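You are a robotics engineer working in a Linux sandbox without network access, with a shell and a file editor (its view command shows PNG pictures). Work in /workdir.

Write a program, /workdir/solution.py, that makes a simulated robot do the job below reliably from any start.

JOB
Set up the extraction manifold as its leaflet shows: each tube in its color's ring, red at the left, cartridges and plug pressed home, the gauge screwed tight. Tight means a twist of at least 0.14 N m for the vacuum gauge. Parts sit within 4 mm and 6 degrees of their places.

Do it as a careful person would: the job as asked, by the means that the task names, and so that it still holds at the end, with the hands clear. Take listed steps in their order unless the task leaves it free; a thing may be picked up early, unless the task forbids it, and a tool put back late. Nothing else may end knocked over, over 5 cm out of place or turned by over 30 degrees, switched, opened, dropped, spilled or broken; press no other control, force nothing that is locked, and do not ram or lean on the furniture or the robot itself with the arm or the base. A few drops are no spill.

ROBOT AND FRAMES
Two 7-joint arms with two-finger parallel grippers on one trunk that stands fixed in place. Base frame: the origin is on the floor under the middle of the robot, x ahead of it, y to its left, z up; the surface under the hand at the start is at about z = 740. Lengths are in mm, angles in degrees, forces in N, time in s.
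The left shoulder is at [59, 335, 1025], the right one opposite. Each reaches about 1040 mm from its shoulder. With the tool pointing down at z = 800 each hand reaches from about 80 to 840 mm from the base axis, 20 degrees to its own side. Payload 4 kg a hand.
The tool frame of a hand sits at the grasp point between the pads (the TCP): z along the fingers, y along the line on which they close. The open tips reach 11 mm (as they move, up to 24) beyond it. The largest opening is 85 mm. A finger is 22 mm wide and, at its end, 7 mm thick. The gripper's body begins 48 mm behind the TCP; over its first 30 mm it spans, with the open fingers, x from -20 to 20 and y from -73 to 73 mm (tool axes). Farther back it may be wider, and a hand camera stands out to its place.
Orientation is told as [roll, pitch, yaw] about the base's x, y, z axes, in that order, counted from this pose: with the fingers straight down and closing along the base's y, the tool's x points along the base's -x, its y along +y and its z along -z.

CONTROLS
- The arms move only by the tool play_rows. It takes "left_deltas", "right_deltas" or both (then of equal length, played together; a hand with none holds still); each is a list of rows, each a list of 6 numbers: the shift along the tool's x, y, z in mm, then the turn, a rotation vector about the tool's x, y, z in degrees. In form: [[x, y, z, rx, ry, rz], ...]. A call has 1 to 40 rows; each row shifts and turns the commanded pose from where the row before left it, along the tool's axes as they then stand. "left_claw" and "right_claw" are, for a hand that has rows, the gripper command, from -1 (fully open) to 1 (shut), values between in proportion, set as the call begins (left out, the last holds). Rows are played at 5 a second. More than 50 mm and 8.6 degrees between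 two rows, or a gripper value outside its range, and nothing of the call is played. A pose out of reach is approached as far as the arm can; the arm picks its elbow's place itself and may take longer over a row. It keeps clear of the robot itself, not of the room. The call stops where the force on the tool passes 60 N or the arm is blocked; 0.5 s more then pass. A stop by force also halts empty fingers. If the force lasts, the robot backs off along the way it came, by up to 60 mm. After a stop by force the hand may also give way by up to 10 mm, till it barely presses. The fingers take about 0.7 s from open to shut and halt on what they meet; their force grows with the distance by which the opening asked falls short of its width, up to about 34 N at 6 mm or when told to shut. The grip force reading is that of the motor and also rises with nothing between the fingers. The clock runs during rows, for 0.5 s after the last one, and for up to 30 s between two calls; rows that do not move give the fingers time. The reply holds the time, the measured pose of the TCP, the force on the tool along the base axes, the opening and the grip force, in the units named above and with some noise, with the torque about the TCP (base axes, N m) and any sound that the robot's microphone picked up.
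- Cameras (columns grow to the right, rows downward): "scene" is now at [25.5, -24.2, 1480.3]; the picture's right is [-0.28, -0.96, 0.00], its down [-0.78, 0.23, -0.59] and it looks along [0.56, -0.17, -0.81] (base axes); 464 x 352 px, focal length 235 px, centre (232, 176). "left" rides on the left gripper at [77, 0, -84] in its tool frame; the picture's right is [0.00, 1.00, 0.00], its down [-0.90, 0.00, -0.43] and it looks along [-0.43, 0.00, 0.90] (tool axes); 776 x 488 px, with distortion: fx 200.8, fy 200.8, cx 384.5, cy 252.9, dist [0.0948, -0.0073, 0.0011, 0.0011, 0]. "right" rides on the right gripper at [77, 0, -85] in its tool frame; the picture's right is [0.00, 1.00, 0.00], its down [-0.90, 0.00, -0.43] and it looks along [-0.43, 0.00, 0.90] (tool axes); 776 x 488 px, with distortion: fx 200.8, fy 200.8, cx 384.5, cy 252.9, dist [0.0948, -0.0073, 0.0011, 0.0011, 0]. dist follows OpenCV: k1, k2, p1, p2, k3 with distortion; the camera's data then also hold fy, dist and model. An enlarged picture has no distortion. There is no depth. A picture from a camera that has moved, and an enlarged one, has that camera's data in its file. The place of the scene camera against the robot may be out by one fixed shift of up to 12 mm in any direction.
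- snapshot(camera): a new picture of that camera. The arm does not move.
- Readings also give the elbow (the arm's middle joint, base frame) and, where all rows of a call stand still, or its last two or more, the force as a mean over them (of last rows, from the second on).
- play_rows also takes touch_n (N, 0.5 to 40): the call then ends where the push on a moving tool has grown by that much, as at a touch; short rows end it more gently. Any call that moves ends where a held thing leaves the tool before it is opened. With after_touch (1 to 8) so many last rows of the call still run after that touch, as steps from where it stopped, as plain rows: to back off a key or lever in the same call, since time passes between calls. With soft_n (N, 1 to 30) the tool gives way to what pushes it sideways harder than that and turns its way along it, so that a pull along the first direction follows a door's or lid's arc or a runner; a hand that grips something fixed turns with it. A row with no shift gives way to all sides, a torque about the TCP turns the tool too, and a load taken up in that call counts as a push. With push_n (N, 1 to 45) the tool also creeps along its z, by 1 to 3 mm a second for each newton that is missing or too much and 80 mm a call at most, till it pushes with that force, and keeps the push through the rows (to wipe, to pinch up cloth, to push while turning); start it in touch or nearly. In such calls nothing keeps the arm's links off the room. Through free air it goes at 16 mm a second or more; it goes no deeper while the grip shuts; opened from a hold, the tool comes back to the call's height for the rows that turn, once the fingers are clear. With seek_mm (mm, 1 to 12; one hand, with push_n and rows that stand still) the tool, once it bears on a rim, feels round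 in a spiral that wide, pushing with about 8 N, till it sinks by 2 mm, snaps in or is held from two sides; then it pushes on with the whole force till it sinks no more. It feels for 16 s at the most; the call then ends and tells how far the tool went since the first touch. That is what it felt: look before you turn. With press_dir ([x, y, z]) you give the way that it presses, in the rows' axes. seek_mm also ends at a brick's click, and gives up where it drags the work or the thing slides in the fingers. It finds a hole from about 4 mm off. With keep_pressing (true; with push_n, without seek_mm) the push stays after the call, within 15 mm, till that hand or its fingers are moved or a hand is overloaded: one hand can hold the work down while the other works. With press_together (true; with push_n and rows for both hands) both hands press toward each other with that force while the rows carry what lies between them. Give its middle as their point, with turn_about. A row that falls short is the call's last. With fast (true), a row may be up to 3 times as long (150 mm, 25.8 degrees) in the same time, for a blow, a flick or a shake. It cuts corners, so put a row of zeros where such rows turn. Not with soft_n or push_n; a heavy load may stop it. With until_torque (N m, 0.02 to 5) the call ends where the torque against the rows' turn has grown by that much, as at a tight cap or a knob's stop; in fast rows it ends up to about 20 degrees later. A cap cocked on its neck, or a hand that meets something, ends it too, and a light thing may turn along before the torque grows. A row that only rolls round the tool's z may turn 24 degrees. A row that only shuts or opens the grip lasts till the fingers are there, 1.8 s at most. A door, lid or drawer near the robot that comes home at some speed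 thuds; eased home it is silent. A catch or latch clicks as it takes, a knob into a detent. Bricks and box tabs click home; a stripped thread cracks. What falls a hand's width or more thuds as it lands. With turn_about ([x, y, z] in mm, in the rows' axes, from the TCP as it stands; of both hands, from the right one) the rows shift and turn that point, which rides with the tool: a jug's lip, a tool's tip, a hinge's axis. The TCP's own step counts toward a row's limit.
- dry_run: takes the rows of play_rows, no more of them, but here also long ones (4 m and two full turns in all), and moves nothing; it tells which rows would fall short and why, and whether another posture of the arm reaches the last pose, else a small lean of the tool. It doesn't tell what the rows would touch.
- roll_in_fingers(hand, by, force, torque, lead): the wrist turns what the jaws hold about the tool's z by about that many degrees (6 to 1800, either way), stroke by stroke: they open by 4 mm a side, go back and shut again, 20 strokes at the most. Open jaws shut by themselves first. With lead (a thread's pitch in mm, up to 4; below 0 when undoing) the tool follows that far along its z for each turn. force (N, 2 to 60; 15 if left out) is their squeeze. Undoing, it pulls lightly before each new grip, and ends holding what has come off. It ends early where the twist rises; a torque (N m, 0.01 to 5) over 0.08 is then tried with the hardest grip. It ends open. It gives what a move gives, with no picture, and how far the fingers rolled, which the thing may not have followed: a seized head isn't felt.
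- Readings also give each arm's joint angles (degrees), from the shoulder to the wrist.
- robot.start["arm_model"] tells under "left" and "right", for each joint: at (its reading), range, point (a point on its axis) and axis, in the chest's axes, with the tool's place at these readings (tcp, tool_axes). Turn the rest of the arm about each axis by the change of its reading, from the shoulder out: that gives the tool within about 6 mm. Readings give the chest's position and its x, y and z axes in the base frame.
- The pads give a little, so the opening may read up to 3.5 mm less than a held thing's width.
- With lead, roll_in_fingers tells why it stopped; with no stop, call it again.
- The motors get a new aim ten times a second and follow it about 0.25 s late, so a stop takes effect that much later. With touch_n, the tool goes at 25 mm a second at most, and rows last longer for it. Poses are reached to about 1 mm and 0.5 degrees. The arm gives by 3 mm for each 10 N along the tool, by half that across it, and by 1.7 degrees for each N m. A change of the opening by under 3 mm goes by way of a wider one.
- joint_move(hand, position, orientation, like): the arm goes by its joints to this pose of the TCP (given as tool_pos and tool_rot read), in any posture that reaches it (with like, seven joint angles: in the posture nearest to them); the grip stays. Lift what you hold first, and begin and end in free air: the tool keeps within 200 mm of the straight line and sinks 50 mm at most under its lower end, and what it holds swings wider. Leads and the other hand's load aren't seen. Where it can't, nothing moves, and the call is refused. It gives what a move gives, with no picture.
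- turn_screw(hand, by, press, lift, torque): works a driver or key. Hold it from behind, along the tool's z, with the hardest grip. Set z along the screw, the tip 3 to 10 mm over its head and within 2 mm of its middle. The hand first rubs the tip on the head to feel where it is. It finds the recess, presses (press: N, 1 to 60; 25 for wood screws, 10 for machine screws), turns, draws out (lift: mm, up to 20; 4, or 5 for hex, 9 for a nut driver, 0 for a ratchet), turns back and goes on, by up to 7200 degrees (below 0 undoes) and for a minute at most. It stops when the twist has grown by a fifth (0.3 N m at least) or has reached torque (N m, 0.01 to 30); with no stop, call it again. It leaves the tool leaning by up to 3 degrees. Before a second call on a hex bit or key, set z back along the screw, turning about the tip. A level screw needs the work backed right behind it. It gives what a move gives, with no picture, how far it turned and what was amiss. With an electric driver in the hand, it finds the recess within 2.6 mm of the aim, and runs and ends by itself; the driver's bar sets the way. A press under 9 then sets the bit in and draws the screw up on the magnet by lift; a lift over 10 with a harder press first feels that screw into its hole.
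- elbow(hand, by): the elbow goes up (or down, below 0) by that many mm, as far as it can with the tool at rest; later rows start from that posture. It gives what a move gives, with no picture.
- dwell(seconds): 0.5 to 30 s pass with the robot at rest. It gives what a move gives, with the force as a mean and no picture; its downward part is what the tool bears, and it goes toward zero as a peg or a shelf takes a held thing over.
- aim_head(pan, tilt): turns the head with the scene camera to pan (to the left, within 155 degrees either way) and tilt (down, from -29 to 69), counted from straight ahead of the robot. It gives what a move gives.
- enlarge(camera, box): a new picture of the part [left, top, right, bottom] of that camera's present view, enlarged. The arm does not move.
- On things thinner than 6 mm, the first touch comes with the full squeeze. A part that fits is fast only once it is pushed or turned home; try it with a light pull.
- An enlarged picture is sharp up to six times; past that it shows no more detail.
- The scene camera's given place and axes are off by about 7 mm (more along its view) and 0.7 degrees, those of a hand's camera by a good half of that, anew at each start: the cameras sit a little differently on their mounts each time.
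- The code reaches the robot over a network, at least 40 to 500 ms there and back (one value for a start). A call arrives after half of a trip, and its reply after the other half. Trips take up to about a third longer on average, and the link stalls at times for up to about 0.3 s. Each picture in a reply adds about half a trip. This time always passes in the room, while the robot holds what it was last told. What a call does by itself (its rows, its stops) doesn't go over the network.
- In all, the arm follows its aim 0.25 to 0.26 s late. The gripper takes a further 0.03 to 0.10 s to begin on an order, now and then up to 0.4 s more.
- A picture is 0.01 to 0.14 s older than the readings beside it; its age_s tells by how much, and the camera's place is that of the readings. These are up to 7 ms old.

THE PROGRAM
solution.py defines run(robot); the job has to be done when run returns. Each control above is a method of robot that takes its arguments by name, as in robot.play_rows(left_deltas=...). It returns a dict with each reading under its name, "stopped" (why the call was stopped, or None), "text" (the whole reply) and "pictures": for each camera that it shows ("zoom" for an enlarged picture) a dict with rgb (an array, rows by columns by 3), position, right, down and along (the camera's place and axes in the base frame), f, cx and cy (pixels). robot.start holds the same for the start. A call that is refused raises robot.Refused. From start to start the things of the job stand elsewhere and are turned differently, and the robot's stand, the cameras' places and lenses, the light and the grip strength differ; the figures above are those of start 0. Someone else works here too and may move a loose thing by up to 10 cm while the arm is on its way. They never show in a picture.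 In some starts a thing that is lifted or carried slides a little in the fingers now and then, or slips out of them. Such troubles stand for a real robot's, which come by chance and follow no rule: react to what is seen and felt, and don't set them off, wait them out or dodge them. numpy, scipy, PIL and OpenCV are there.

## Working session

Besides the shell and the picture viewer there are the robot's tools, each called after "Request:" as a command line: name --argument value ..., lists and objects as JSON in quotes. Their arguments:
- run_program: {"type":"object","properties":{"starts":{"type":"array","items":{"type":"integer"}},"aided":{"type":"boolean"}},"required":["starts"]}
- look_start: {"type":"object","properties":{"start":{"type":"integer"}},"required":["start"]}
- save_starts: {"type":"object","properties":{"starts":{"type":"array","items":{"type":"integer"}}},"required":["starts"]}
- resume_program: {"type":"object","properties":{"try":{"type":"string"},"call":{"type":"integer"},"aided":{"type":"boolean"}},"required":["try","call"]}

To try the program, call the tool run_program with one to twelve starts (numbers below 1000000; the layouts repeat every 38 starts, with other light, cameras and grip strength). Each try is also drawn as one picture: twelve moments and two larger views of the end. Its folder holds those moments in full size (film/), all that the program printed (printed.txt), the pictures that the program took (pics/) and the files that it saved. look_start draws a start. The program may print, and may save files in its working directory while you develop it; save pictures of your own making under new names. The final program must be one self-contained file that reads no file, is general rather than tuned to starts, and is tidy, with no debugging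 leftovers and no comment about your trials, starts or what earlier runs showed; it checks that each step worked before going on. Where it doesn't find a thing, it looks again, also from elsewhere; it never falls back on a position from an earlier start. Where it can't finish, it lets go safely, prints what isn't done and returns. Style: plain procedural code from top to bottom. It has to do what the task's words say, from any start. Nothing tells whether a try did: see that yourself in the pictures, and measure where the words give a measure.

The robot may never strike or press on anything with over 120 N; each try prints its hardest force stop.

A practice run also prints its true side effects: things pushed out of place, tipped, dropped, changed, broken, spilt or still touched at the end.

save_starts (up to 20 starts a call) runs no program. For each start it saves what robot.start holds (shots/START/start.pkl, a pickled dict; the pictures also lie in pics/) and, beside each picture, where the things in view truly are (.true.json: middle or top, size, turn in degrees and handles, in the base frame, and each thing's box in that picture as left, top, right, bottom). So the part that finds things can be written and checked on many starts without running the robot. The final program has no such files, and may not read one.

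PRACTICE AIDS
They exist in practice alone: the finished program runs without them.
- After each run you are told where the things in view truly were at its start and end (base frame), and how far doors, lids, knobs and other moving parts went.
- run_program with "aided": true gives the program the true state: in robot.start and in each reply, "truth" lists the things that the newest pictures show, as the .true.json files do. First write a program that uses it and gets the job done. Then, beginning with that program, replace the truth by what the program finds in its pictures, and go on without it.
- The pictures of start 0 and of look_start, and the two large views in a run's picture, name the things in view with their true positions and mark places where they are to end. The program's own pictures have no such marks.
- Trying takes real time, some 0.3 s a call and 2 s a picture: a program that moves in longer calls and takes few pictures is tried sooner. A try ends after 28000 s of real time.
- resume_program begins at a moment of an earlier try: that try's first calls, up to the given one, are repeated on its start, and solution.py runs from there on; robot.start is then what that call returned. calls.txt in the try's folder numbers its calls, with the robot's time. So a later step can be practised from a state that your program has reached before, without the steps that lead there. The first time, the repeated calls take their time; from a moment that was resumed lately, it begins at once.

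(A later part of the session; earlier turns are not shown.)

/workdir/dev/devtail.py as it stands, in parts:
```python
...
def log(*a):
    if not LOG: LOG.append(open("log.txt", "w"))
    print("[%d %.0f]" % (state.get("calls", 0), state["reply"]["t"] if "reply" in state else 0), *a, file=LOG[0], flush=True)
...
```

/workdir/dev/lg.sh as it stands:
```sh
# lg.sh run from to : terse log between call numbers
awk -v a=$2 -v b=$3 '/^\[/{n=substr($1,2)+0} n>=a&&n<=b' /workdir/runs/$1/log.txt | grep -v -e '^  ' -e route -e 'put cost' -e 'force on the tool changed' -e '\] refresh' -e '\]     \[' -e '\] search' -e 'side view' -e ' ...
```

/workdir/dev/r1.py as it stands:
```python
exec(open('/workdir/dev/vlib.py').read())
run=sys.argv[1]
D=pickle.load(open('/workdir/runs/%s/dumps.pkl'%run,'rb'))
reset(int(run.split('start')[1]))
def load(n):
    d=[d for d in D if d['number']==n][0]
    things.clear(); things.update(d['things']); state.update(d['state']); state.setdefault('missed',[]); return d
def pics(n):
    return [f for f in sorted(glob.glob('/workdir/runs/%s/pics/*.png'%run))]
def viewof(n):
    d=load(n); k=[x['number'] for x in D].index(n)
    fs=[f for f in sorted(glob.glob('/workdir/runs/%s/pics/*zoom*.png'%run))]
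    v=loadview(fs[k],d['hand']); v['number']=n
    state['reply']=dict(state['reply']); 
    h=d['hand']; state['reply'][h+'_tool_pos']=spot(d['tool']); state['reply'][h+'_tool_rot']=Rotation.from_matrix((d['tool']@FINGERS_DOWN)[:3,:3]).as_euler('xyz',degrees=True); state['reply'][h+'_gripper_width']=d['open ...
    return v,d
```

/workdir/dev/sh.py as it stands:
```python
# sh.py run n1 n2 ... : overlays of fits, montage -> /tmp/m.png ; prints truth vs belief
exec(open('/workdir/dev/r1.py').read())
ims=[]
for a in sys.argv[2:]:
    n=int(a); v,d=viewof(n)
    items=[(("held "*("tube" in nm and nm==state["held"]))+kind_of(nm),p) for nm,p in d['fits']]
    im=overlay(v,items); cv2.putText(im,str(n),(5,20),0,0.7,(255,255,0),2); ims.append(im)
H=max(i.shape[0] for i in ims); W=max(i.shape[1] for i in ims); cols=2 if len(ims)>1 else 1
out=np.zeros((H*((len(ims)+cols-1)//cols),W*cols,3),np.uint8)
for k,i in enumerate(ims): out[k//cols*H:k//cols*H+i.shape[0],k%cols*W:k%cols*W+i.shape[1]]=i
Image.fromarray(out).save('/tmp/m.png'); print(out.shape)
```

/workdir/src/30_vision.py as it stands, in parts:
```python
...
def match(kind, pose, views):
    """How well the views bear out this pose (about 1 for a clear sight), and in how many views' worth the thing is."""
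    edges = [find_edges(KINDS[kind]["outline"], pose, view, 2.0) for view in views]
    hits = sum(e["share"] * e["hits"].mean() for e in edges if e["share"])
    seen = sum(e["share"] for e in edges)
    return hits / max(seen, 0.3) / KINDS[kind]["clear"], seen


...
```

```bash
cd /workdir; awk '$1>=425' runs/022_start38/log.txt | cut -c1-220 | grep -v twist | head -150
```

```text
[0 0] route 0 [0.]
[1 2] route 0 [0.]
[3 4] route 0 [0.]
[5 10] route 0 [0.]
[7 14] route 0 [0.]
[9 19] route 0 [0.]
[10 21] route 0 [0.]
[12 27] route 0 [0.]
[14 32] route 0 [0.]
[16 41] route 0 [0.]
[18 45] refresh tank [[0.99, 6.33]]
[18 45]     [ 550.  -111.4  740. ] tilt 0.0 [ 0. -0.  0.] False False
[18 45] refresh holder [[1.0, 5.85]]
[18 45]     [615.   86.8 740. ] tilt 0.0 [ 0. -0. -0.] False False
[18 45] refresh rack [[1.01, 3.62], [1.02, 3.62]]
[18 45]     [ 501.1 -418.2  739.9] tilt 0.1 [-0.1 -0.  -0.1] False False
[18 45] refresh lid [[1.05, 7.98], [1.05, 7.98]]
[18 45]     [ 685.  -144.7  740.1] tilt 0.1 [-0.   0.   0.1] False False
[18 45] refresh red tube []
[18 45] refresh yellow tube []
[18 45] refresh green tube []
[18 45] refresh blue tube []
[18 45] refresh cartridge 1 []
[18 45] refresh cartridge 2 []
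[18 45] refresh cartridge 3 []
[18 45] refresh cartridge 4 []
[18 45] refresh plug []
[18 45] refresh gauge []
[18 45] search red tube [(1.1, [613.0, 111.0, 796.0]), (1.09, [613.0, 111.0, 796.0]), (1.08, [613.0, 111.0, 796.0]), (1.01, [612.0, 112.0, 796.0]), (0.99, [612.0, 111.0, 796.0]), (0.86, [613.0, 111.0, 816.0])]
[18 45] search yellow tube [(1.01, [525.0, 119.0, 796.0]), (1.0, [525.0, 119.0, 796.0]), (0.98, [525.0, 119.0, 796.0]), (0.92, [525.0, 119.0, 796.0]), (0.9, [526.0, 119.0, 796.0]), (0.69, [592.0, -250.0, 780.0])]
[18 45] search green tube [(0.97, [656.0, 107.0, 796.0]), (0.97, [657.0, 107.0, 796.0]), (0.86, [656.0, 107.0, 798.0]), (0.85, [657.0, 107.0, 795.0]), (0.8, [656.0, 107.0, 816.0]), (0.5, [496.0, -445.0, 780.0])]
[18 45] search blue tube [(1.08, [568.0, 115.0, 796.0]), (1.08, [569.0, 115.0, 796.0]), (1.04, [569.0, 115.0, 796.0]), (1.0, [569.0, 115.0, 796.0]), (0.84, [569.0, 115.0, 816.0]), (0.53, [570.0, 114.0, 796.0])]
[18 45] search cartridge [(1.23, [611.0, 65.0, 795.0]), (1.21, [567.0, 68.0, 795.0]), (1.15, [713.0, -3.0, 750.0]), (1.15, [713.0, -3.0, 750.0]), (1.14, [713.0, -2.0, 750.0]), (1.09, [365.0, -73.0, 749.0])]
[18 45] search plug [(0.91, [727.0, -36.0, 748.0]), (0.91, [727.0, -36.0, 748.0]), (0.87, [726.0, -36.0, 750.0]), (0.8, [726.0, -32.0, 749.0]), (0.65, [723.0, -33.0, 754.0]), (0.63, [613.0, 109.0, 808.0])]
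[18 45] search gauge [(1.02, [706.0, 103.0, 776.0]), (1.02, [706.0, 103.0, 776.0]), (1.02, [706.0, 103.0, 776.0]), (0.57, [708.0, 102.0, 776.0]), (0.35, [764.0, -24.0, 775.0]), (0.35, [543.0, -268.0, 762.0])]
[18 45] survey 0 missing [] 
  leaflet [ 760.3 -160.   744.5] 60 2 
  tank [ 550.  -111.4  740. ] 0 -84 
  holder [615.   86.8 740. ] 0 -95 
  rack [ 501.1 -418.2  739.9] 0 -116 
  lid [ 685.  -144.7  740.1] 0 -85 
  red tube [612.7 111.2 745. ] 0 0 
  yellow tube [525.5 119.4 745.2] 0 0 
  green tube [656.2 107.1 744.9] 0 0 
  blue tube [568.4 115.2 744.9] 0 0 
  cartridge 1 [607.9  65.9 744.3] 4 -7 
  cartridge 2 [564.4  68.9 744.4] 4 -17 
  cartridge 3 [666.2 -22.1 747. ] 87 23 
  cartridge 4 [415.3 -63.6 747.4] 88 -170 
  plug [722.9 -17.  749.6] 96 103 
  gauge [706.3 102.8 751.6] 0 0
[18 45] PICK rack right cost 2.6 w 24.0 tilt 0 part [ 501.1 -418.2  739.9] pitch -0
[18 45] route 0 [0.]
[19 61] route 0 [0.]
[23 68] track rack [[0.99, 1.0]] [-0.2 -1.   0. ] 23
[25 73] at rack [ 0.6 -0.3 -0.7 -0.1  0.2 -0.1] [-0.3 -0.1 -0.4] opening 36.0
[26 74] grip 23.8 23.9 [-0.1  0.1  1.4]
[27 77] put cost 2.1
[27 77] route 0 [0.]
[30 82] route 0 [0.]
[32 88] side view 0.65 [ 586.1  152.9 1015.4] tilt 72
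[34 88] held rack [[0.93, 0.87], [0.51, 1.0]] [ 97  10  12  30  73  97  79  36   4 -21] 5 [ 0.1 -0.1 -0.4  0.1 -0.1  0.1] 33
[34 88] track tank [[1.03, 0.51], [0.92, 0.76]] [-0.3 -1.1  0.1] 33
[37 99]   ! [] stopped in row 25 (right hand): the force on the tool changed by as much as was asked; the commanded pose now 
[37 99] lowered -0.3 off [-0.2 -0.3] [-0.2  0.5 -0.2] True
[41 103] confirm rack 0.98 1.00 [-0.3 -1.   0.2 -0.2  0.4 -0.1] 41
[41 103] PICK red tube right cost 2.5 w 16.0 tilt 10 part [612.7 111.2 745. ] pitch -10
[41 103] route 0 [0.]
[42 108] route 0 [0.]
[47 113] track red tube [[1.43, 1.0]] [-0.4 -0.9  0. ] 47
[49 119] at red tube [ 0.  -0.5 -0.6 -0.2 -0.1  0. ] [ 0.3 -0.2 -0.3] opening 28.0
[50 120] grip 15.8 23.8 [0.1 0.6 0.4]
[51 122] put cost 1.0
[51 122] route 0 [0.]
[54 128] route 0 [0.]
[55 132] side view 0.76 [ 638.2  120.5 1066.9] tilt 48
[57 132] held held red tube [[1.44, 1.0], [1.57, 0.54]] [72 -1 11 34 72 72 73 31 10  1] 6 [-0.2  0.   1.2 -0.   0.1 -0. ] 56
[57 132] track rack [[1.0, 0.76], [0.97, 1.0]] [ 0.8 -0.5 -0. ] 56
[60 144]   ! [] stopped in row 22 (right hand): the force on the tool changed by as much as was asked; the commanded pose now 
[60 144] lowered -1.2 off [-0.1  0.2] [ 0.1  0.1 -0.1] True
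[64 148] confirm red tube 1.25 1.00 [ 0.1 -0.9 -0.3 -0.5 -0.4 -0. ] 64
[64 148] PICK yellow tube right cost 1.8 w 16.0 tilt 0 part [525.5 119.4 745.2] pitch 0
[64 148] route 0 [0.]
[65 152] route 0 [0.]
[70 168] track yellow tube [[1.33, 1.0]] [-1.6 -0.3  0. ] 70
[72 173] at yellow tube [-0.1 -0.7  0.4  0.1  0.1  0.1] [-0.5 -0.2 -0.2] opening 28.0
[73 174] grip 16.2 24.4 [ 0.1 -0.5  0.5]
[74 177] put cost 0.7
[74 177] route 0 [0.]
[77 182] route 0 [0.]
[78 186] side view 0.81 [ 622.3  109.8 1042.8] tilt 59
[80 186] held held yellow tube [[1.0, 1.0], [1.44, 0.47]] [49  6 -3  9 47 48 34 17  3  1] 0 [-0.1  0.4  1.  -0.  -1.1 -0. ] 79
[80 186] track rack [[0.59, 0.55], [1.05, 0.84]] [ 0.2 -0.4  0. ] 79
[83 197]   ! [] stopped in row 23 (right hand): the force on the tool changed by as much as was asked; the commanded pose now 
[83 197] lowered -0.8 off [-1.2 -0.4] [-0.6 -0.5  0.7] True
[87 201] confirm yellow tube 1.08 1.00 [-2.  -0.9 -1.   0.1  0.5  0. ] 87
[87 201] PICK green tube right cost 2.0 w 16.0 tilt 20 part [656.2 107.1 744.9] pitch -20
[87 201] route 0 [0.]
[88 205] route 0 [0.]
[93 210] track green tube [[1.34, 1.0]] [-1.3  0.5  0. ] 93
[95 215] at green tube [-1.  -1.2  0.5  0.2 -0.  -0. ] [-0.3 -0.7 -0.2] opening 28.0
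[96 216] grip 16.1 24.0 [ 0.3  0.1 -0.1]
[97 219] put cost 0.9
[97 219] route 0 [0.]
[100 225] route 0 [0.]
[101 228] side view 0.81 [ 626.5   71.7 1042.8] tilt 59
[103 228] held held green tube [[1.01, 1.0], [1.43, 0.47]] [35 11 23 27 49 47 42 15  9  9] 4 [-0.5  0.5 -0.2 -0.2 -2.2  0.1] 102
[103 228] track rack [[0.32, 0.71], [1.09, 0.63]] [-0.4 -1.3  0.1] 102
[106 239]   ! [] stopped in row 23 (right hand): the force on the tool changed by as much as was asked; the commanded pose now 
[106 239] lowered -0.6 off [ 0.  -0.2] [-0.6  1.2  1. ] True
[110 243] confirm green tube 1.17 1.00 [-2.   0.2 -1.4  0.2  0.8  0. ] 110
[110 243] PICK blue tube right cost 2.1 w 16.0 tilt 10 part [568.4 115.2 744.9] pitch -10
[110 243] route 0 [0.]
[111 247] route 0 [0.]
[116 262] track blue tube [[1.37, 1.0]] [ 0.1 -1.   0. ] 116
[118 267] at blue tube [ 0.1  1.1 -0.5  0.1 -0.1 -0.1] [-0.5  0.7  0.5] opening 28.0
[119 268] grip 16.0 23.9 [0.3 0.3 0. ]
[120 270] put cost 1.1
[120 270] route 0 [0.]
[123 276] route 0 [0.]
[124 281] side view 0.62 [547.5  12.5 966.9] tilt 58
[126 281] held held blue tube [[1.07, 1.0], [1.36, 0.67]] [58  3 13 21 43 58 47 10  5  7] 5 [ 0.2 -0.   0.1  0.3 -0.4 -0.1] 125
[126 281] track rack [[0.89, 0.3], [1.06, 0.55]] [-0.6 -0.5  0.1] 125
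[129 292]   ! [] stopped in row 22 (right hand): the force on the tool changed by as much as was asked; the commanded pose now 
[129 292] lowered -0.8 off [0.8 0.4] [0.4 0.3 0.8] True
[133 297] confirm blue tube 1.07 1.00 [-0.8 -0.8 -0.4 -0.3 -0.   0. ] 133
[133 297] PICK lid right cost 0.6 w 26.0 tilt 0 part [ 685.  -144.7  740.1] pitch -0
[133 297] route 0 [0.]
[134 300] route 0 [0.]
[139 313] track lid [[1.05, 0.9]] [0.  0.1 0. ] 139
[141 319] at lid [ 0.5 -0.1  0.4  0.2  0.1 -0.2] [0.8 0.3 0. ] opening 38.0
[142 320] grip 26.1 23.6 [ 0.9 -0.1  0.7]
[143 322] put cost 0.5
[143 322] route 0 [0.]
[146 328] route 0 [0.]
[147 334] side view 0.65 [599.  129.2 987.3] tilt 58
[149 334] held lid [[0.78, 0.94], [0.78, 0.58]] [73  5  6 17 33 73 30 11 -1  5] 5 [ 0.2 -0.  -0.3  0.1 -0.2  0.1] 148
[149 334] track tank [[0.92, 0.59], [0.83, 0.67]] [0.1 1.1 0. ] 148
[152 343]   ! [] stopped in row 21 (right hand): the force on the tool changed by as much as was asked; the commanded pose now 
[152 343] lowered 0.3 off [-0.7  0.1] [0.9 0.3 0.1] True
[156 347] confirm lid 1.05 0.93 [-0.4 -0.7 -0.2 -0.1  0.5 -0.1] 156
[156 347] PICK cartridge 2 right cost 2.6 w 15.6 tilt 36 part [564.4  68.9 744.4] pitch -40
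[156 347] route 0 [0.]
[157 357] route 1 [-26.   0.]
[162 363] track cartridge 2 [[1.15, 1.0]] [-1.8  0.6  0. ] 162
[164 369] at cartridge 2 [ 0.6 -0.3  1.1  0.2 -0.  -0. ] [-0.7 -0.2 -0.2] opening 27.6
[165 370] grip 15.2 24.1 [ 0.3 -0.1  0.6]
[166 372] put cost 0.3
[166 372] route 0 [0.]
[168 375] route 0 [0.]
```

```bash
cd /workdir; cat > dev/lga.sh <<'E'
# lga.sh run from to [width]: full log between call numbers
awk -v a=$2 -v b=$3 '/^\[/{n=substr($1,2)+0} n>=a&&n<=b' /workdir/runs/$1/log.txt | grep -v -e route -e '\] stroke' -e 'force on the tool changed' | cut -c1-${4:-150}
E
bash dev/lga.sh 022_start38 425 480 170 | grep -v twist | head -90
```

```text
[445 966] refresh tank [[0.95, 1.89]]
[445 966]     [ 549.9 -111.1  740.2] tilt 0.0 [1. 1. 0.] False False
[445 966] refresh holder [[0.87, 5.62]]
[445 966]     [615.   86.5 740. ] tilt 0.0 [-0.  -0.3  0. ] False False
[445 966] refresh lid [[0.16, 2.02], [0.21, 1.97], [0.13, 1.91]]
[445 966] refresh cartridge 1 [[0.16, 4.03]]
[445 966] refresh cartridge 2 [[0.17, 5.56]]
[445 966] refresh cartridge 3 [[0.18, 4.4]]
[445 966] refresh cartridge 4 [[0.19, 4.0]]
[445 966] refresh plug [[1.13, 6.04]]
[445 966]     [ 591.1 -241.9  781.3] tilt 2.3 [ 0.3 -0.6 -0.5] True True
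[445 966] refresh gauge [[0.87, 5.2]]
[445 966]     [ 538.9 -247.4  781.9] tilt 0.5 [-1.1  0.4 -5. ] True True
[445 966] search cartridge [(0.38, [552.0, 124.0, 825.0]), (0.36, [548.0, 137.0, 813.0]), (0.3, [598.0, 111.0, 780.0]), (0.29, [585.0, 99.0, 805.0]), (0.29, [550.0, 140.0
[445 966] survey 0 missing ['lid', 'cartridge 1', 'cartridge 2', 'cartridge 3', 'cartridge 4'] 
  leaflet [ 760.3 -160.   744.5] 60 2 
  tank [ 549.9 -111.1  740.2] 0 -84 
  holder [615.   86.5 740. ] 0 -95 
  rack [ 548.9 -113.6  754.4] 0 -83 
  red tube [542.2 -57.  758.3] 0 22 
  yellow tube [546.7 -94.7 758.3] 0 -38 
  green tube [ 551.1 -132.5  758.4] 0 -38 
  blue tube [ 555.5 -170.2  758.4] 0 7 
  plug [ 590.8 -241.3  781.8] 0 111 
  gauge [ 539.9 -247.8  786.8] 0 80
[465 1019] refresh tank [[0.78, 5.73], [0.78, 5.75]]
[465 1019]     [ 550.1 -111.9  740. ] tilt 0.0 [ 0.2 -0.8 -0.2] False False
[465 1019] refresh holder [[0.83, 10.19]]
[465 1019]     [615.   86.5 740. ] tilt 0.0 [ 0.  0. -0.] False False
[465 1019] refresh rack [[0.72, 2.11], [0.72, 2.1], [0.23, 2.18]]
[465 1019]     [ 549.  -114.4  754.1] tilt 0.0 [-0.  0. -0.] True True
[465 1019] refresh lid [[0.09, 9.27]]
[465 1019] refresh red tube [[0.3, 9.7]]
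[465 1019] refresh yellow tube [[0.57, 10.02]]
[465 1019]     [547.6 -95.3 758.7] tilt 1.4 [0.7 0.3 0.6] True True
[465 1019] refresh green tube [[0.78, 10.0]]
[465 1019]     [ 551.4 -133.9  757.7] tilt 1.3 [ 0.3 -0.6 -0.5] True True
[465 1019] refresh blue tube [[0.86, 10.0]]
[465 1019]     [ 554.8 -171.5  758.1] tilt 0.2 [-0.4 -0.4 -0.1] True True
[465 1019] refresh cartridge 1 []
[465 1019] refresh cartridge 2 []
[465 1019] refresh cartridge 3 []
[465 1019] refresh cartridge 4 []
[465 1019] refresh plug [[1.08, 8.08]]
[465 1019]     [ 591.1 -241.8  781.1] tilt 2.2 [ 0.2  0.4 -0.4] True True
[465 1019] refresh gauge [[0.87, 7.25]]
[465 1019]     [ 538.7 -247.9  781.4] tilt 0.9 [-1.3  0.8 -5.1] True True
[465 1019] search red tube [(0.62, [593.0, -232.0, 800.0]), (0.59, [580.0, -241.0, 798.0]), (0.57, [600.0, -250.0, 799.0]), (0.57, [587.0, -251.0, 799.0]), (0.55, [585.0,
[465 1019] search cartridge [(0.3, [549.0, 133.0, 815.0]), (0.28, [613.0, 126.0, 803.0]), (0.26, [595.0, 66.0, 799.0]), (0.26, [619.0, 103.0, 802.0]), (0.26, [550.0, 140.
[465 1019] survey 1 missing ['lid', 'cartridge 1', 'cartridge 2', 'cartridge 3', 'cartridge 4'] 
  leaflet [ 760.3 -160.   744.5] 60 2 
  tank [ 550.1 -111.9  740. ] 0 -84 
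  holder [615.   86.5 740. ] 0 -95 
  rack [ 549.  -114.4  754.1] 0 -84 
  yellow tube [546.9 -95.5 758.1] 0 -39 
  green tube [ 551.1 -133.3  758.1] 0 -39 
  blue tube [ 555.2 -171.1  758.2] 0 6 
  plug [ 590.9 -242.2  781.5] 0 111 
  gauge [ 540.  -248.7  786.5] 0 80 
  red tube [ 530.5 -228.   797.9] 90 -15
[465 1019] PICK red tube right cost 10.7 w 16.0 tilt 18 part [ 530.5 -228.   797.9] pitch 80
[470 1050] track red tube [[0.46, 1.0]] [-1.1  0.5 -0. ] 470
[470 1050] SETBACK the red tube is not where it was
```

View /workdir/runs/022_start38/film.png

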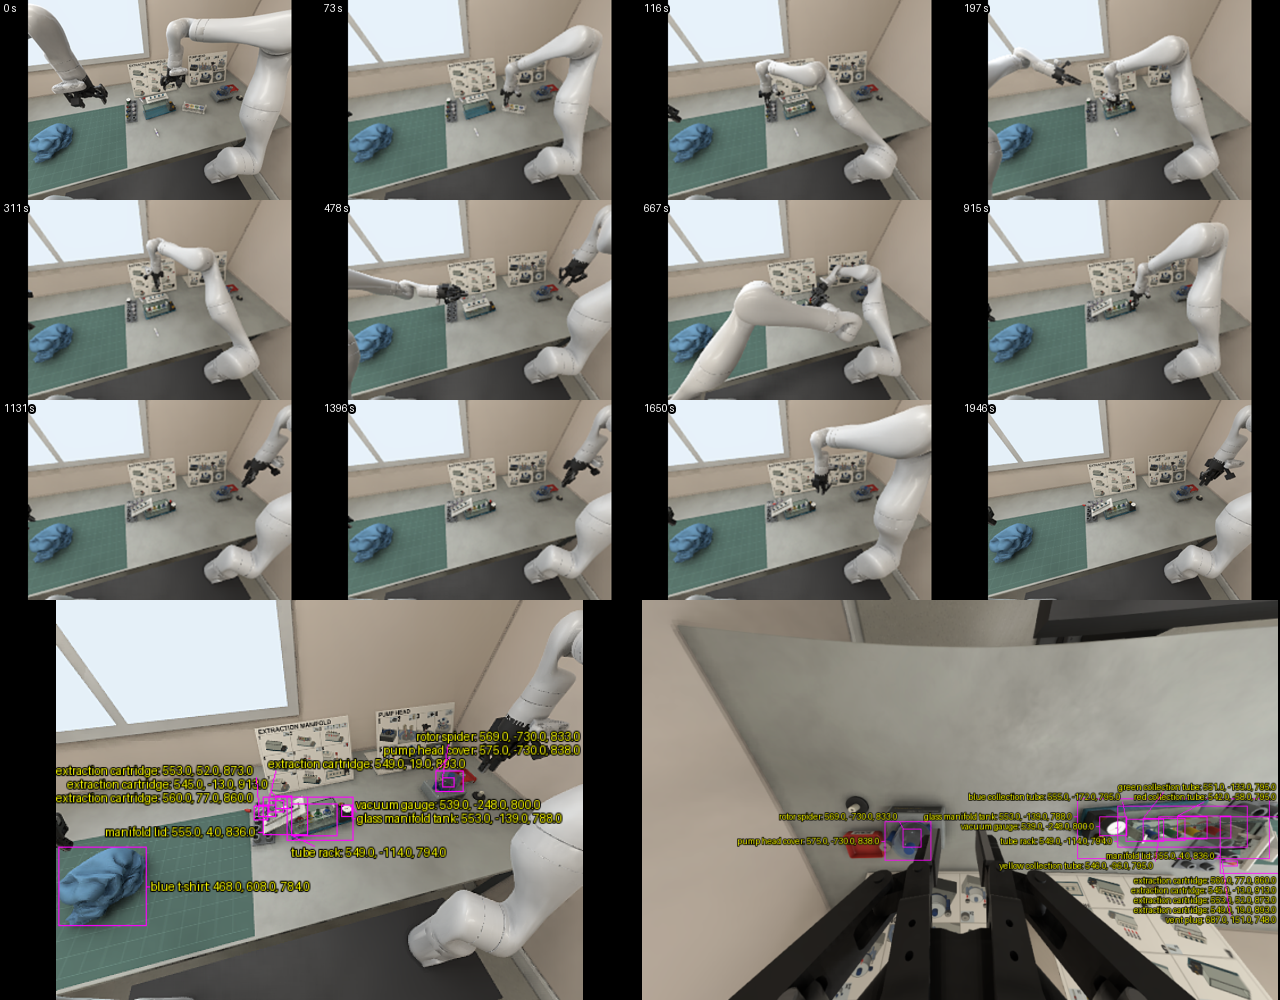

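```bash
cd /workdir; bash dev/lga.sh 022_start38 255 444 170 | grep -v -e twist -e 'put cost' -e '] grip' | head -70; grep -n -i -e thud -e heard runs/022_start38/calls.txt | head
```

```text
[255 577] track plug [[1.28, 1.0]] [ 0.7 -0.9  0. ] 255
[257 582] at plug [-0.4  0.2 -0.3 -0.1 -0.2 -0.3] [-0.2  0.3  0.5] opening 28.0
[263 600] side view 0.33 [ 467.8 -233.1  999.7] tilt 46
[265 600] held plug [[1.22, 1.0], [1.37, 0.38]] [25 19 24 23 22 23 25 21 20 19] 0 [-0.1 -0.2 -0.7  0.   3.7  0. ] 264
[268 606] lowered 0.8 off [0.2 0.1] [-0.4  0.1  1. ] True
[271 610] PICK plug right cost 7.8 w 16.0 tilt 40 part [400.   19.7 748. ] pitch 50
[277 625] track plug [[1.24, 1.0]] [-0.1 -1.8  0. ] 277
[279 631] at plug [ 1.3  0.8 -0.2  0.1  0.  -0.2] [-0.3  0.3 -0.6] opening 28.0
[287 662] side view 0.78 [ 439.7 -214.1  978.5] tilt 60
[289 662] held plug [[0.96, 1.0], [0.81, 0.46]] [11  8 10 16 16 14 11 14 12 10] 3 [ -1.6   0.2   2.2  -0.  -11.8  -0. ] 288
[289 662] track tank [[0.97, 0.88], [0.83, 0.88]] [-0.8 -0.2  0.1] 288
[292 669] lowered 8.4 off [0.2 0.4] [0.1 0.1 1.5] True
[293 674]   ! ['heard: snap'] 
[293 674] pressed 0.2 [-0.2  0.2  9.7] False
[297 678] confirm plug 1.02 1.00 [ 0.   0.   0.5 -0.3  0.1 -0. ] 297
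[297 678] PICK gauge right cost 2.5 w 40.0 tilt 20 part [706.3 102.8 751.6] pitch -20
[306 697] track gauge [[1.29, 1.0]] [-0.6  0.4 -0. ] 306
[308 702] at gauge [-0.2 -0.4  0.7  0.   0.1 -0.2] [0.  0.7 0.2] opening 52.0
[311 708] REFUSED right [ 34.2  49.  -18.9  37.6  28.8  80.9 133.8] [ -3.6  28.7   0.   72.9 -20.5  77.6 -90. ] [ 582.8 -262.4 1039.4]
[315 727] side view 0.74 [ 414.9 -126.8 1060.7] tilt 35
[317 727] held gauge [[1.14, 1.0], [1.32, 0.3]] [46 15 22 29 48 48 46 19  8  5] 5 [ 0.8  0.3 -0.4 -0.  -2.6  0. ] 316
[317 727] track tank [[1.04, 0.62], [1.15, 0.56]] [-0.1 -0.5  0. ] 316
[320 735] lowered -1.3 off [-0.1 -0.1] [ 0.7 -0.5  0. ] True
[324 739] confirm gauge 1.11 1.00 [-0.1 -0.2 -1.  -0.1  0.5  0. ] 324
[324 739] STROKES cost 3.9 right 60 tilt 8
[330 748] track gauge [[1.14, 1.0]] [ 0.8 -0.7 -0. ] 330
[332 753] at gauge [ 0.5  0.6 -1.2  0.  -0.1  0.2] [ 0.1  0.2 -1. ] opening 48
[402 891]   ! [] stopped in row 9 (right hand): the torque grew by the amount asked; the commanded pose is now the measured one
```

```bash
cd /workdir; export OMP_NUM_THREADS=1 OPENBLAS_NUM_THREADS=1; cat > dev/tr.py <<'E'
# tr.py run name from to : truth of a thing over the dumps
import sys,pickle
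D=pickle.load(open('/workdir/runs/%s/dumps.pkl'%sys.argv[1],'rb'))
for d in D:
    if int(sys.argv[3])<=d['number']<=int(sys.argv[4]):
        t=d['truth']
        if isinstance(t,dict): t=list(t.values())[0] if len(t)==1 else sum([v if isinstance(v,list) else [] for v in t.values()],[])
        print(d['number'],d['hand'],[{k:v for k,v in x.items() if k in('middle','top','turn')} for x in t or [] if sys.argv[2] in str(x.get('name'))])
E
python dev/tr.py 022_start38 lid 230 445; python dev/sh.py 022_start38 288 289 297 316 317 324
```

```text
231 left [{}]
241 right [{}]
242 left [{}]
250 left [{}]
255 left [{}]
264 right [{}]
265 left [{}]
277 right [{}]
288 left [{}]
289 right [{}]
297 right [{}]
306 right [{}]
316 left [{}]
317 right [{}]
324 right [{}]
330 right [{}]
429 right [{}]
432 right [{}]
434 right [{}]
436 right [{}]
439 left [{}]
441 left [{}]
443 left [{}]
445 left [{}]
(1461, 1552, 3)
```

View /tmp/m.png

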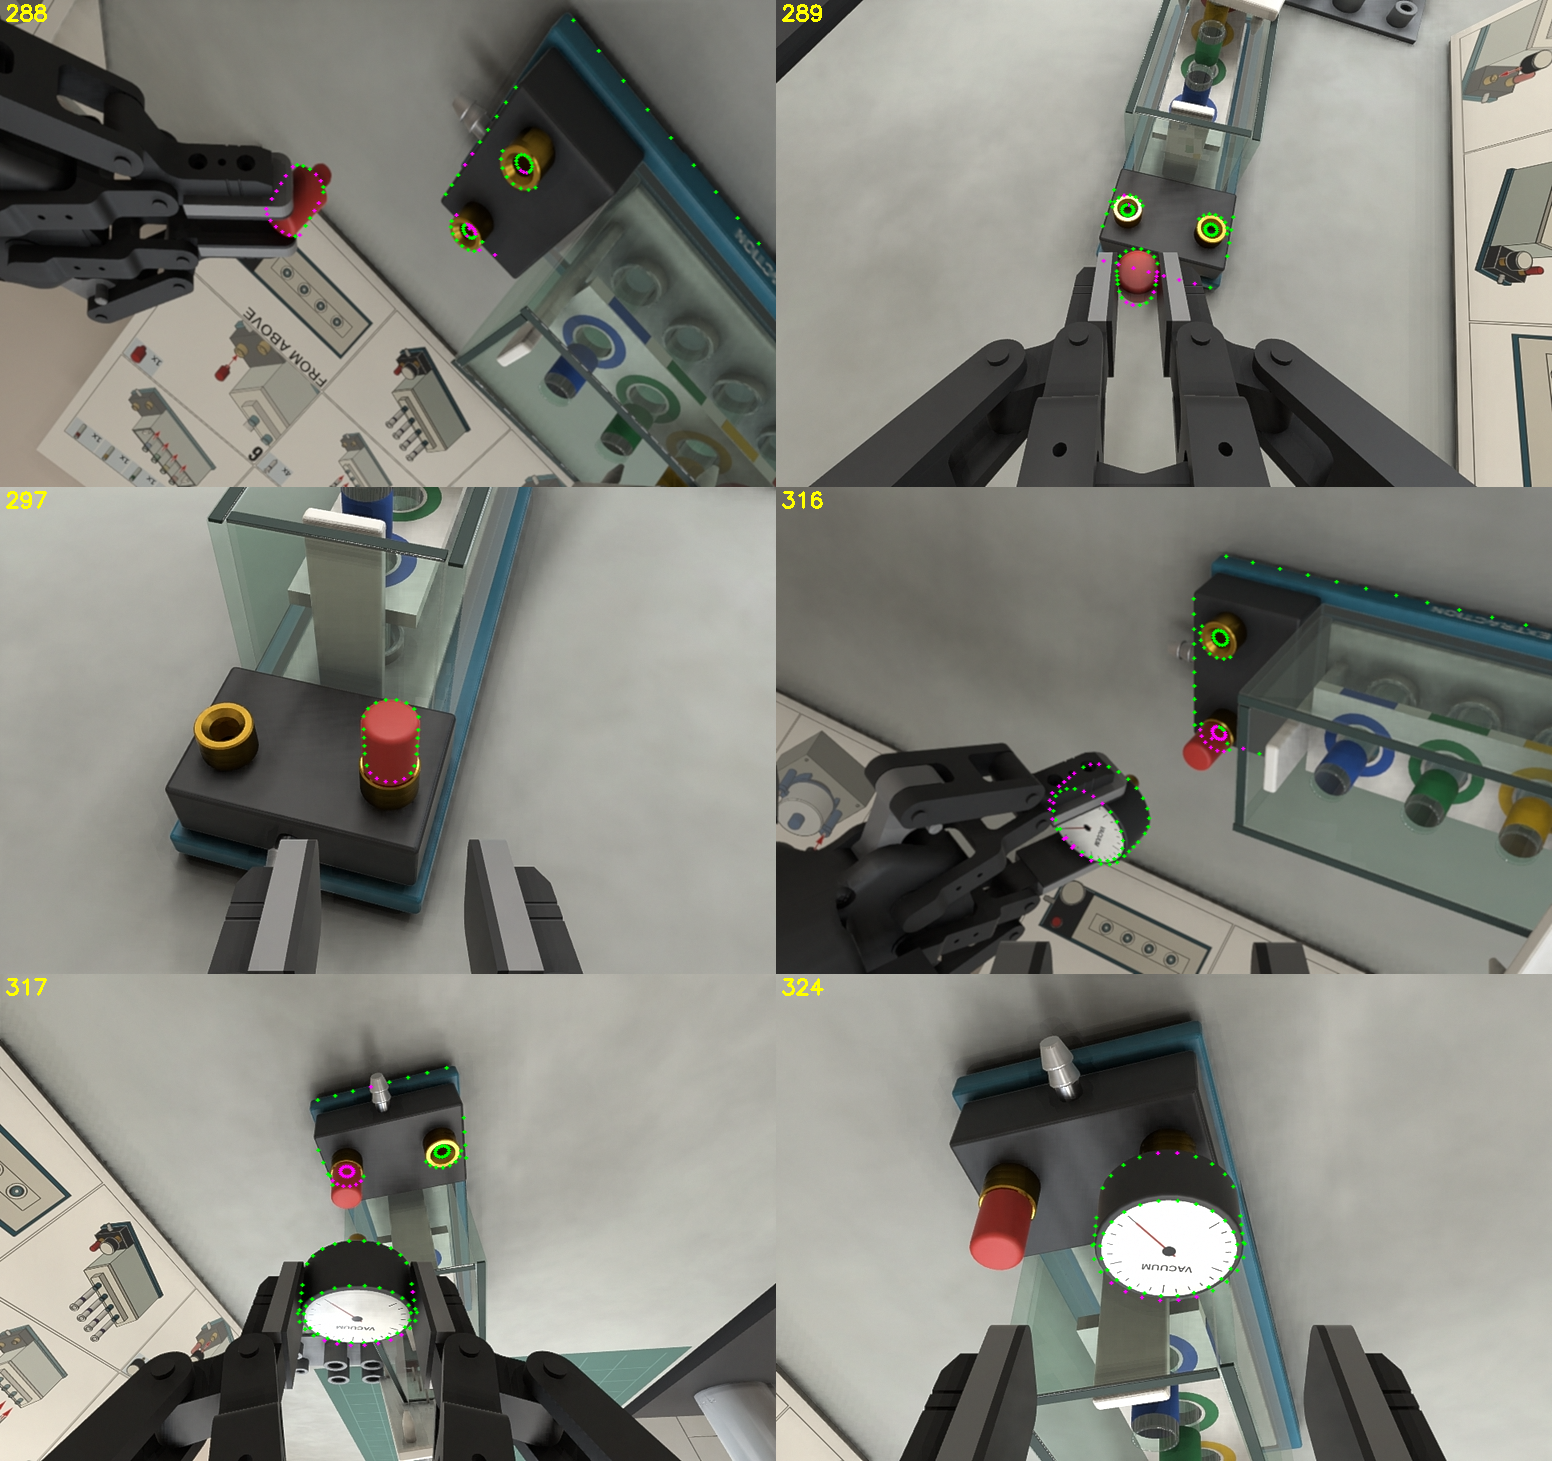

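```bash
cd /workdir; cat > dev/tr.py <<'E'
# tr.py run name from to : truth of a thing over the dumps
import sys,pickle
D=pickle.load(open('/workdir/runs/%s/dumps.pkl'%sys.argv[1],'rb'))
for d in D:
    if int(sys.argv[3])<=d['number']<=int(sys.argv[4]):
        t=d['truth']
        if isinstance(t,dict): t=sum([v if isinstance(v,list) else [] for v in t.values()],[])
        print(d['number'],d['hand'],[[v for k,v in x.items() if k not in('name','box') and 'size' not in k and 'box' not in k] for x in t or [] if sys.argv[2] in str(x.get('name'))])
E
python dev/tr.py 022_start38 lid 200 300 | cut -c1-200;  awk -v a=231 -v b=290 '/^\[/{n=substr($1,2)+0} n>=a&&n<=b' runs/022_start38/log.txt | cut -c1-170; sed -n '245,290p' runs/022_start38/calls.txt | cut -c1-260
```

```text
202 right [[[549.0, -112.0, 844.0], -84.0, 0, [817.0, 871.0]]]
208 left [[[549.0, -112.0, 844.0], -84.0, 0, [817.0, 871.0]]]
216 right [[[549.0, -112.0, 844.0], -84.0, 0, [817.0, 871.0]]]
217 left [[[549.0, -112.0, 844.0], -84.0, 0, [817.0, 871.0]]]
225 left [[[549.0, -113.0, 844.0], -84.0, 0, [817.0, 871.0]]]
231 left [[[549.0, -113.0, 844.0], -84.0, 0, [817.0, 871.0]]]
241 right [[[549.0, -113.0, 844.0], -84.0, 0, [817.0, 871.0]]]
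242 left [[[549.0, -113.0, 844.0], -84.0, 0, [817.0, 871.0]]]
250 left [[[549.0, -113.0, 844.0], -84.0, 0, [817.0, 871.0]]]
255 left [[[558.0, -17.0, 844.0], -95.0, 0, [817.0, 871.0]]]
264 right [[[558.0, -17.0, 844.0], -95.0, 0, [817.0, 871.0]]]
265 left [[[558.0, -17.0, 844.0], -95.0, 0, [817.0, 871.0]]]
277 right [[[558.0, -17.0, 844.0], -95.0, 0, [817.0, 871.0]]]
288 left [[[558.0, -17.0, 844.0], -95.0, 0, [817.0, 871.0]]]
289 right [[[558.0, -17.0, 844.0], -95.0, 0, [817.0, 871.0]]]
297 right [[[558.0, -17.0, 844.0], -95.0, 0, [817.0, 871.0]]]
[231 518] track cartridge 3 [[1.68, 1.0]] [ 0.  -0.5 -0. ] 231
[233 524] at cartridge 3 [-0.3  1.3 -1.  -0.2 -0.   0.1] [ 0.2  0.4 -0.3] opening 19.6
[234 524] grip 15.7 23.8 [ 0.6 -0.3  0.6]
[235 527] put cost 5.0
[235 527] route 2 [-63. -39.   0.]
[239 537] route 0 [0.]
[240 542] side view 0.99 [ 558.5 -367.1  961.1] tilt 68
[242 542] held cartridge [[0.46, 0.96], [1.05, 0.58]] [13  2 -2  2  5 14  0 -2  3  3] 5 [ 0.6 -0.1  0.3  0.   1.  -0. ] 241
[242 542] track lid [[0.0, 0.0], [1.12, 0.52]] [ 0.4 -0.8  0. ] 241
[245 551]   ! [] stopped in row 14 (left hand): the force on the tool changed by as much as was asked; the commanded pose now l
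[245 551] lowered 7.1 off [-0.6  0.8] [0.3 0.5 1. ] True
[246 555]   ! ['heard: snap'] 
[246 555] pressed 1.0 [-2.   3.   8.4] False
[250 559] confirm cartridge 3 0.92 1.00 [-0.9  0.4  2.   0.5  0.2 -0. ] 250
[250 559] PICK plug left cost 13.5 w 16.0 tilt 24 part [722.9 -17.  749.6] pitch 120
[250 559] route 0 [0.]
[251 568] route 7 [-79. -84. -66. -65. -58. -56. -57. -51.]
[252 574]   ! ['heard: thud'] 
[255 577] track plug [[1.28, 1.0]] [ 0.7 -0.9  0. ] 255
[257 582] at plug [-0.4  0.2 -0.3 -0.1 -0.2 -0.3] [-0.2  0.3  0.5] opening 28.0
[258 583] grip 15.8 24.1 [0.2 0.  0.2]
[259 586] put cost inf
[259 586] put cost 8.9
[259 586] route 3 [-52. -40.  -1.   0.]
[262 597] route 0 [0.]
[263 600] side view 0.33 [ 467.8 -233.1  999.7] tilt 46
[265 600] held plug [[1.22, 1.0], [1.37, 0.38]] [25 19 24 23 22 23 25 21 20 19] 0 [-0.1 -0.2 -0.7  0.   3.7  0. ] 264
[268 606]   ! [] stopped in row 10 (left hand): the force on the tool changed by as much as was asked; the commanded pose now l
[268 606] lowered 0.8 off [0.2 0.1] [-0.4  0.1  1. ] True
[271 610] PICK plug right cost 7.8 w 16.0 tilt 40 part [400.   19.7 748. ] pitch 50
[271 610] route 0 [0.]
[273 616] route 1 [-27.   0.]
[277 625] track plug [[1.24, 1.0]] [-0.1 -1.8  0. ] 277
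[279 631] at plug [ 1.3  0.8 -0.2  0.1  0.  -0.2] [-0.3  0.3 -0.6] opening 28.0
[280 633] grip 15.6 23.5 [ 1.   0.4 -0.1]
[281 635] put cost 4.2
[281 635] route 2 [-51. -27.   0.]
[284 653] route 2 [-9. -9.  0.]
[287 662] side view 0.78 [ 439.7 -214.1  978.5] tilt 60
[289 662] held plug [[0.96, 1.0], [0.81, 0.46]] [11  8 10 16 16 14 11 14 12 10] 3 [ -1.6   0.2   2.2  -0.  -11.8  -0. ] 288
[289 662] track tank [[0.97, 0.88], [0.83, 0.88]] [-0.8 -0.2  0.1] 288
245 550.9 s play_rows
246 555.1 s play_rows
247 556.6 s play_rows
248 558.4 s play_rows
249 559.4 s play_rows
250 559.5 s enlarge
251 567.6 s joint_move
252 573.5 s joint_move
253 575.8 s joint_move
254 576.7 s play_rows
255 576.8 s enlarge
256 579.4 s play_rows
257 582.2 s play_rows
258 583.2 s play_rows
259 585.5 s play_rows
260 590.2 s joint_move
261 593.9 s joint_move
262 596.6 s joint_move
263 599.8 s joint_move
264 599.9 s enlarge
265 600.1 s enlarge
266 601.5 s play_rows
267 604.0 s play_rows
268 606.5 s play_rows
269 607.6 s play_rows
270 609.4 s play_rows
271 610.5 s play_rows
272 612.8 s joint_move
273 615.8 s joint_move
274 621.7 s joint_move
275 624.4 s joint_move
276 625.2 s play_rows
277 625.4 s enlarge
278 627.9 s play_rows
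279 630.8 s play_rows
280 632.8 s play_rows
281 635.0 s play_rows
282 638.8 s joint_move
283 651.6 s joint_move
284 653.2 s joint_move
285 657.4 s joint_move
286 661.2 s joint_move
287 662.4 s joint_move
288 662.5 s enlarge
289 662.8 s enlarge
290 664.3 s play_rows
```

```bash
cd /workdir; for d in runs/022_* runs/021_*; do grep route $d/log.txt | python3 -c "
import sys,re
out=[]
n=0
for l in sys.stdin:
    m=re.match(r'\[(\d+) \d+\] route (\d+) \[(.*)\]',l); v=[float(x) for x in m.group(3).split()]; n+=1
    if max(v)<0: out.append((int(m.group(1)),max(v)))
print('$d',n,out)"; done
```

```text
runs/022_start38 216 [(251, -51.0)]
runs/022_start41 76 []
runs/022_start44 85 []
runs/022_start45 70 []
runs/022_start48 83 []
runs/022_start50 56 []
runs/022_start51 86 []
runs/022_start53 43 []
runs/022_start55 109 []
runs/022_start64 89 []
runs/022_start67 76 []
runs/022_start68 84 []
runs/021_start17 104 []
runs/021_start22 81 []
runs/021_start6 147 [(210, -2.0)]
runs/021_start8 91 []
```

```bash
cd /workdir; bash dev/lga.sh 022_start53 128 175 160 | grep -v -e '^  ' -e refresh -e '\]     \[' -e search | head -40; echo ======; bash dev/lga.sh 022_start50 245 275 160 | grep -v -e '^  ' -e refresh -e '\]     \[' -e search | head -40
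```

```text
[128 349] lowered -0.6 off [-0.3  0.4] [1.  0.4 1.4] True
[132 354] confirm blue tube 0.87 1.00 [ 0.  -0.  -0.6  0.5 -0.2  0. ] 132
[132 354] PICK cartridge 4 left cost 5.1 w 15.6 tilt 15 part [709.7 136.3 752.5] pitch 70
[140 375] track cartridge 4 [[1.11, 1.0]] [-0.1  0.9 -0. ] 140
[142 382] at cartridge 4 [ 0.7  0.6 -0.2 -0.1 -0.2  0.2] [-1.   0.1  0.5] opening 27.6
[143 383] grip 15.3 33.5 [ 0.  -0.3 -0.1]
[144 386] put cost 0.6
[148 405] side view 0.59 [ 548.1 -230.3  960.3] tilt 44
[150 405] held cartridge [[0.73, 1.0], [0.79, 0.6]] [20 10 17 15 18 25 12  8  2  7] 5 [ 1.1  0.1 -2.9  0.1 -1.4  0.2] 149
[153 413] lowered 9.6 off [-0.1  0.1] [-0.1 -0.9 -0.2] True
[154 417] SETBACK something is in the way of the cartridge 4
[164 443] survey 0 missing ['cartridge 2', 'cartridge 3', 'gauge'] 
[173 472] survey 1 missing ['cartridge 2', 'cartridge 3', 'gauge'] 
[173 472] put cost inf
[173 472] SETBACK there is no room to put the cartridge 4 down
[173 472] put cost inf
[173 472] SETBACK there is no room to put the cartridge 4 down
[173 472] put cost inf
[173 472] SETBACK there is no room to put the cartridge 4 down
[173 472] put cost inf
[173 472] SETBACK there is no room to put the cartridge 4 down
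[173 472] put cost inf
[173 472] SETBACK there is no room to put the cartridge 4 down
[173 472] put cost inf
[173 472] SETBACK there is no room to put the cartridge 4 down
[173 472] put cost inf
[173 472] SETBACK there is no room to put the cartridge 4 down
[173 472] put cost inf
[173 472] SETBACK there is no room to put the cartridge 4 down
[173 472] put cost inf
[173 472] SETBACK there is no room to put the cartridge 4 down
[173 472] put cost inf
[173 472] put cost inf
[173 472] put cost inf
======
[248 636] confirm cartridge 4 0.99 1.00 [-0.4  0.2  1.6  0.2 -0.2  0. ] 248
[248 636] PICK cartridge 1 left cost 9.2 w 15.6 tilt 28 part [512.1  55.4 747.5] pitch -60
[254 656] track cartridge 1 [[1.6, 1.0]] [-0.5  0.  -0. ] 254
[256 662] at cartridge 1 [-0.3 -0.4 -0.  -0.   0.1 -0.1] [-0.4 -0.3  0.5] opening 27.6
[257 663] grip 15.1 39.7 [-0.3  0.2  0. ]
[258 666] put cost 4.6
[259 668] REFUSED left [ 12.8  45.2 -19.9  51.2  -3.6 107.8 140.6] [ 17.6  50.2 -18.8  57.3 -46.4  80.1 -77.8] [ 478.7 -160.4 1055.4]
[263 688] side view 0.76 [ 525.9 -334.  1052.2] tilt 53
[265 688] held cartridge [[1.13, 0.85], [1.12, 0.46]] [27 10 17 20 23 27 29 27 15 13] 6 [ 1.3 -0.  -4.9  0.   8.5 -0. ] 264
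[265 688] track lid [[0.61, 0.21], [0.87, 0.36]] [-0.  -0.7 -0. ] 264
[265 688] SETBACK the cartridge 1 has slid in the fingers
[265 688] put cost inf
[265 688] put cost inf
[265 688] SETBACK there is no room to put the cartridge 1 down
[265 688] put cost inf
[265 688] put cost inf
[265 688] SETBACK there is no room to put the cartridge 1 down
[265 688] put cost inf
[265 688] put cost inf
[265 688] SETBACK there is no room to put the cartridge 1 down
[265 688] put cost inf
[265 688] put cost inf
[265 688] SETBACK there is no room to put the cartridge 1 down
[265 688] put cost inf
[265 688] put cost inf
[265 688] SETBACK there is no room to put the cartridge 1 down
[265 688] put cost inf
[265 688] put cost inf
[265 688] SETBACK there is no room to put the cartridge 1 down
[265 688] put cost inf
[265 688] put cost inf
[265 688] SETBACK there is no room to put the cartridge 1 down
[265 688] put cost inf
[265 688] put cost inf
[265 688] SETBACK there is no room to put the cartridge 1 down
[265 688] put cost inf
[265 688] put cost inf
[265 688] SETBACK there is no room to put the cartridge 1 down
[265 688] put cost inf
[265 688] put cost inf
```

```bash
cd /workdir; export OMP_NUM_THREADS=1 OPENBLAS_NUM_THREADS=1; awk -v a=144 -v b=173 '/^\[/{n=substr($1,2)+0} n>=a&&n<=b' runs/022_start53/log.txt | grep -v -e route -e 'put cost inf' -e 'no room' | cut -c1-230 | head -60; python dev/sh.py 022_start53 140 149 150
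```

```text
[144 386] put cost 0.6
[148 405] side view 0.59 [ 548.1 -230.3  960.3] tilt 44
[150 405] held cartridge [[0.73, 1.0], [0.79, 0.6]] [20 10 17 15 18 25 12  8  2  7] 5 [ 1.1  0.1 -2.9  0.1 -1.4  0.2] 149
[153 413]   ! [] stopped in row 4 (left hand): the force on the tool changed by as much as was asked; the commanded pose now li
[153 413] lowered 9.6 off [-0.1  0.1] [-0.1 -0.9 -0.2] True
[154 417] SETBACK something is in the way of the cartridge 4
[164 443] refresh tank [[1.04, 2.87]]
[164 443]     [569.7 -42.3 740.4] tilt 0.0 [-0. -0.  0.] False False
[164 443] refresh holder [[0.98, 1.02]]
[164 443]     [659.4 173.3 740. ] tilt 0.0 [-0.  -0.1  0. ] False False
[164 443] refresh rack [[0.96, 0.56], [0.97, 0.57]]
[164 443]     [568.4 -44.4 754.3] tilt 0.2 [-0.3 -0.1 -0.5] True True
[164 443] refresh lid [[1.09, 2.65], [1.09, 2.65]]
[164 443]     [721.6 -13.5 740. ] tilt 0.1 [-0.2 -0.2  0.3] False False
[164 443] refresh red tube [[0.84, 2.05]]
[164 443]     [567.6  15.2 757.9] tilt 3.1 [ 1.5  2.6 -0.5] True True
[164 443] refresh yellow tube [[0.79, 2.24]]
[164 443]     [568.7 -24.  758.7] tilt 1.6 [1.  1.4 0.4] True True
[164 443] refresh green tube [[0.75, 3.46]]
[164 443]     [570.8 -64.3 756.7] tilt 1.4 [ 1.7 -0.9 -1.6] True True
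[164 443] refresh blue tube [[0.81, 4.0]]
[164 443]     [570.3 -99.5 757.9] tilt 2.1 [-0.4  1.8 -0.4] True True
[164 443] refresh cartridge 1 [[1.2, 1.38]]
[164 443]     [423.3 134.9 748.2] tilt 86.6 [ 0.2 -0.9  1.3] False False
[164 443] refresh cartridge 2 [[1.12, 1.0]]
[164 443] refresh cartridge 3 [[1.21, 1.0]]
[164 443] refresh plug [[1.07, 1.62]]
[164 443]     [753.  119.8 740.5] tilt 4.0 [-1.  -1.6  1.3] False False
[164 443] refresh gauge [[0.48, 0.12]]
[164 443] search cartridge [(0.98, [400.0, 90.0, 750.0]), (0.98, [401.0, 89.0, 751.0]), (0.68, [407.0, 86.0, 759.0])]
[164 443] search gauge [(0.4, [554.0, -202.0, 759.0]), (0.36, [598.0, -177.0, 762.0]), (0.33, [558.0, -167.0, 792.0]), (0.32, [602.0, -197.0, 769.0]), (0.32, [553.0, -190.0, 777.0]), (0.31, [543.0, -165.0, 780.0])]
[164 443] survey 0 missing ['cartridge 2', 'cartridge 3', 'gauge'] 
  leaflet [825.2 -42.  744.5] 60 1 
  tank [569.7 -42.3 740.4] 0 -87 
  holder [659.4 173.3 740. ] 0 -90 
  rack [568.4 -44.4 754.3] 0 -88 
  lid [721.6 -13.5 740. ] 0 -93 
  red tube [566.1  12.6 758.4] 0 2 
  yellow tube [567.6 -25.4 758.4] 0 -58 
  green tube [569.2 -63.4 758.3] 0 32 
  blue tube [ 570.7 -101.3  758.3] 0 17 
  cartridge 1 [423.3 134.9 748.2] 87 -116 
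  cartridge 4 [ 385.5  514.9 1051.4] 72 -100 
  plug [753.5 121.1 740.4] 0 0
[173 472] refresh tank [[1.04, 4.8]]
[173 472]     [569.7 -42.3 740.4] tilt 0.0 [-0.   0.1 -0. ] False False
[173 472] refresh holder [[1.05, 1.33]]
[173 472]     [659.4 173.2 740. ] tilt 0.0 [ 0.  -0.1  0. ] False False
[173 472] refresh rack [[1.01, 1.16], [1.01, 1.18]]
[173 472]     [568.4 -44.3 754.3] tilt 0.2 [ 0.1 -0.  -0. ] True True
[173 472] refresh lid [[1.09, 4.65], [1.09, 4.65]]
[173 472]     [721.7 -13.4 739.8] tilt 0.1 [ 0.   0.1 -0.2] False False
[173 472] refresh red tube [[0.87, 4.05]]
[173 472]     [568.3  13.8 757.9] tilt 2.3 [ 2.2  1.1 -0.5] True True
[173 472] refresh yellow tube [[0.84, 4.26]]
[173 472]     [568.2 -24.  757.8] tilt 1.3 [ 0.5  1.3 -0.6] True True
[173 472] refresh green tube [[0.78, 5.4]]
[173 472]     [571.  -63.7 757. ] tilt 1.6 [ 1.8 -0.3 -1.3] True True
[173 472] refresh blue tube [[0.79, 6.0]]
[173 472]     [571.6 -99.9 757.6] tilt 1.9 [ 0.9  1.4 -0.7] True True
(974, 1552, 3)
```

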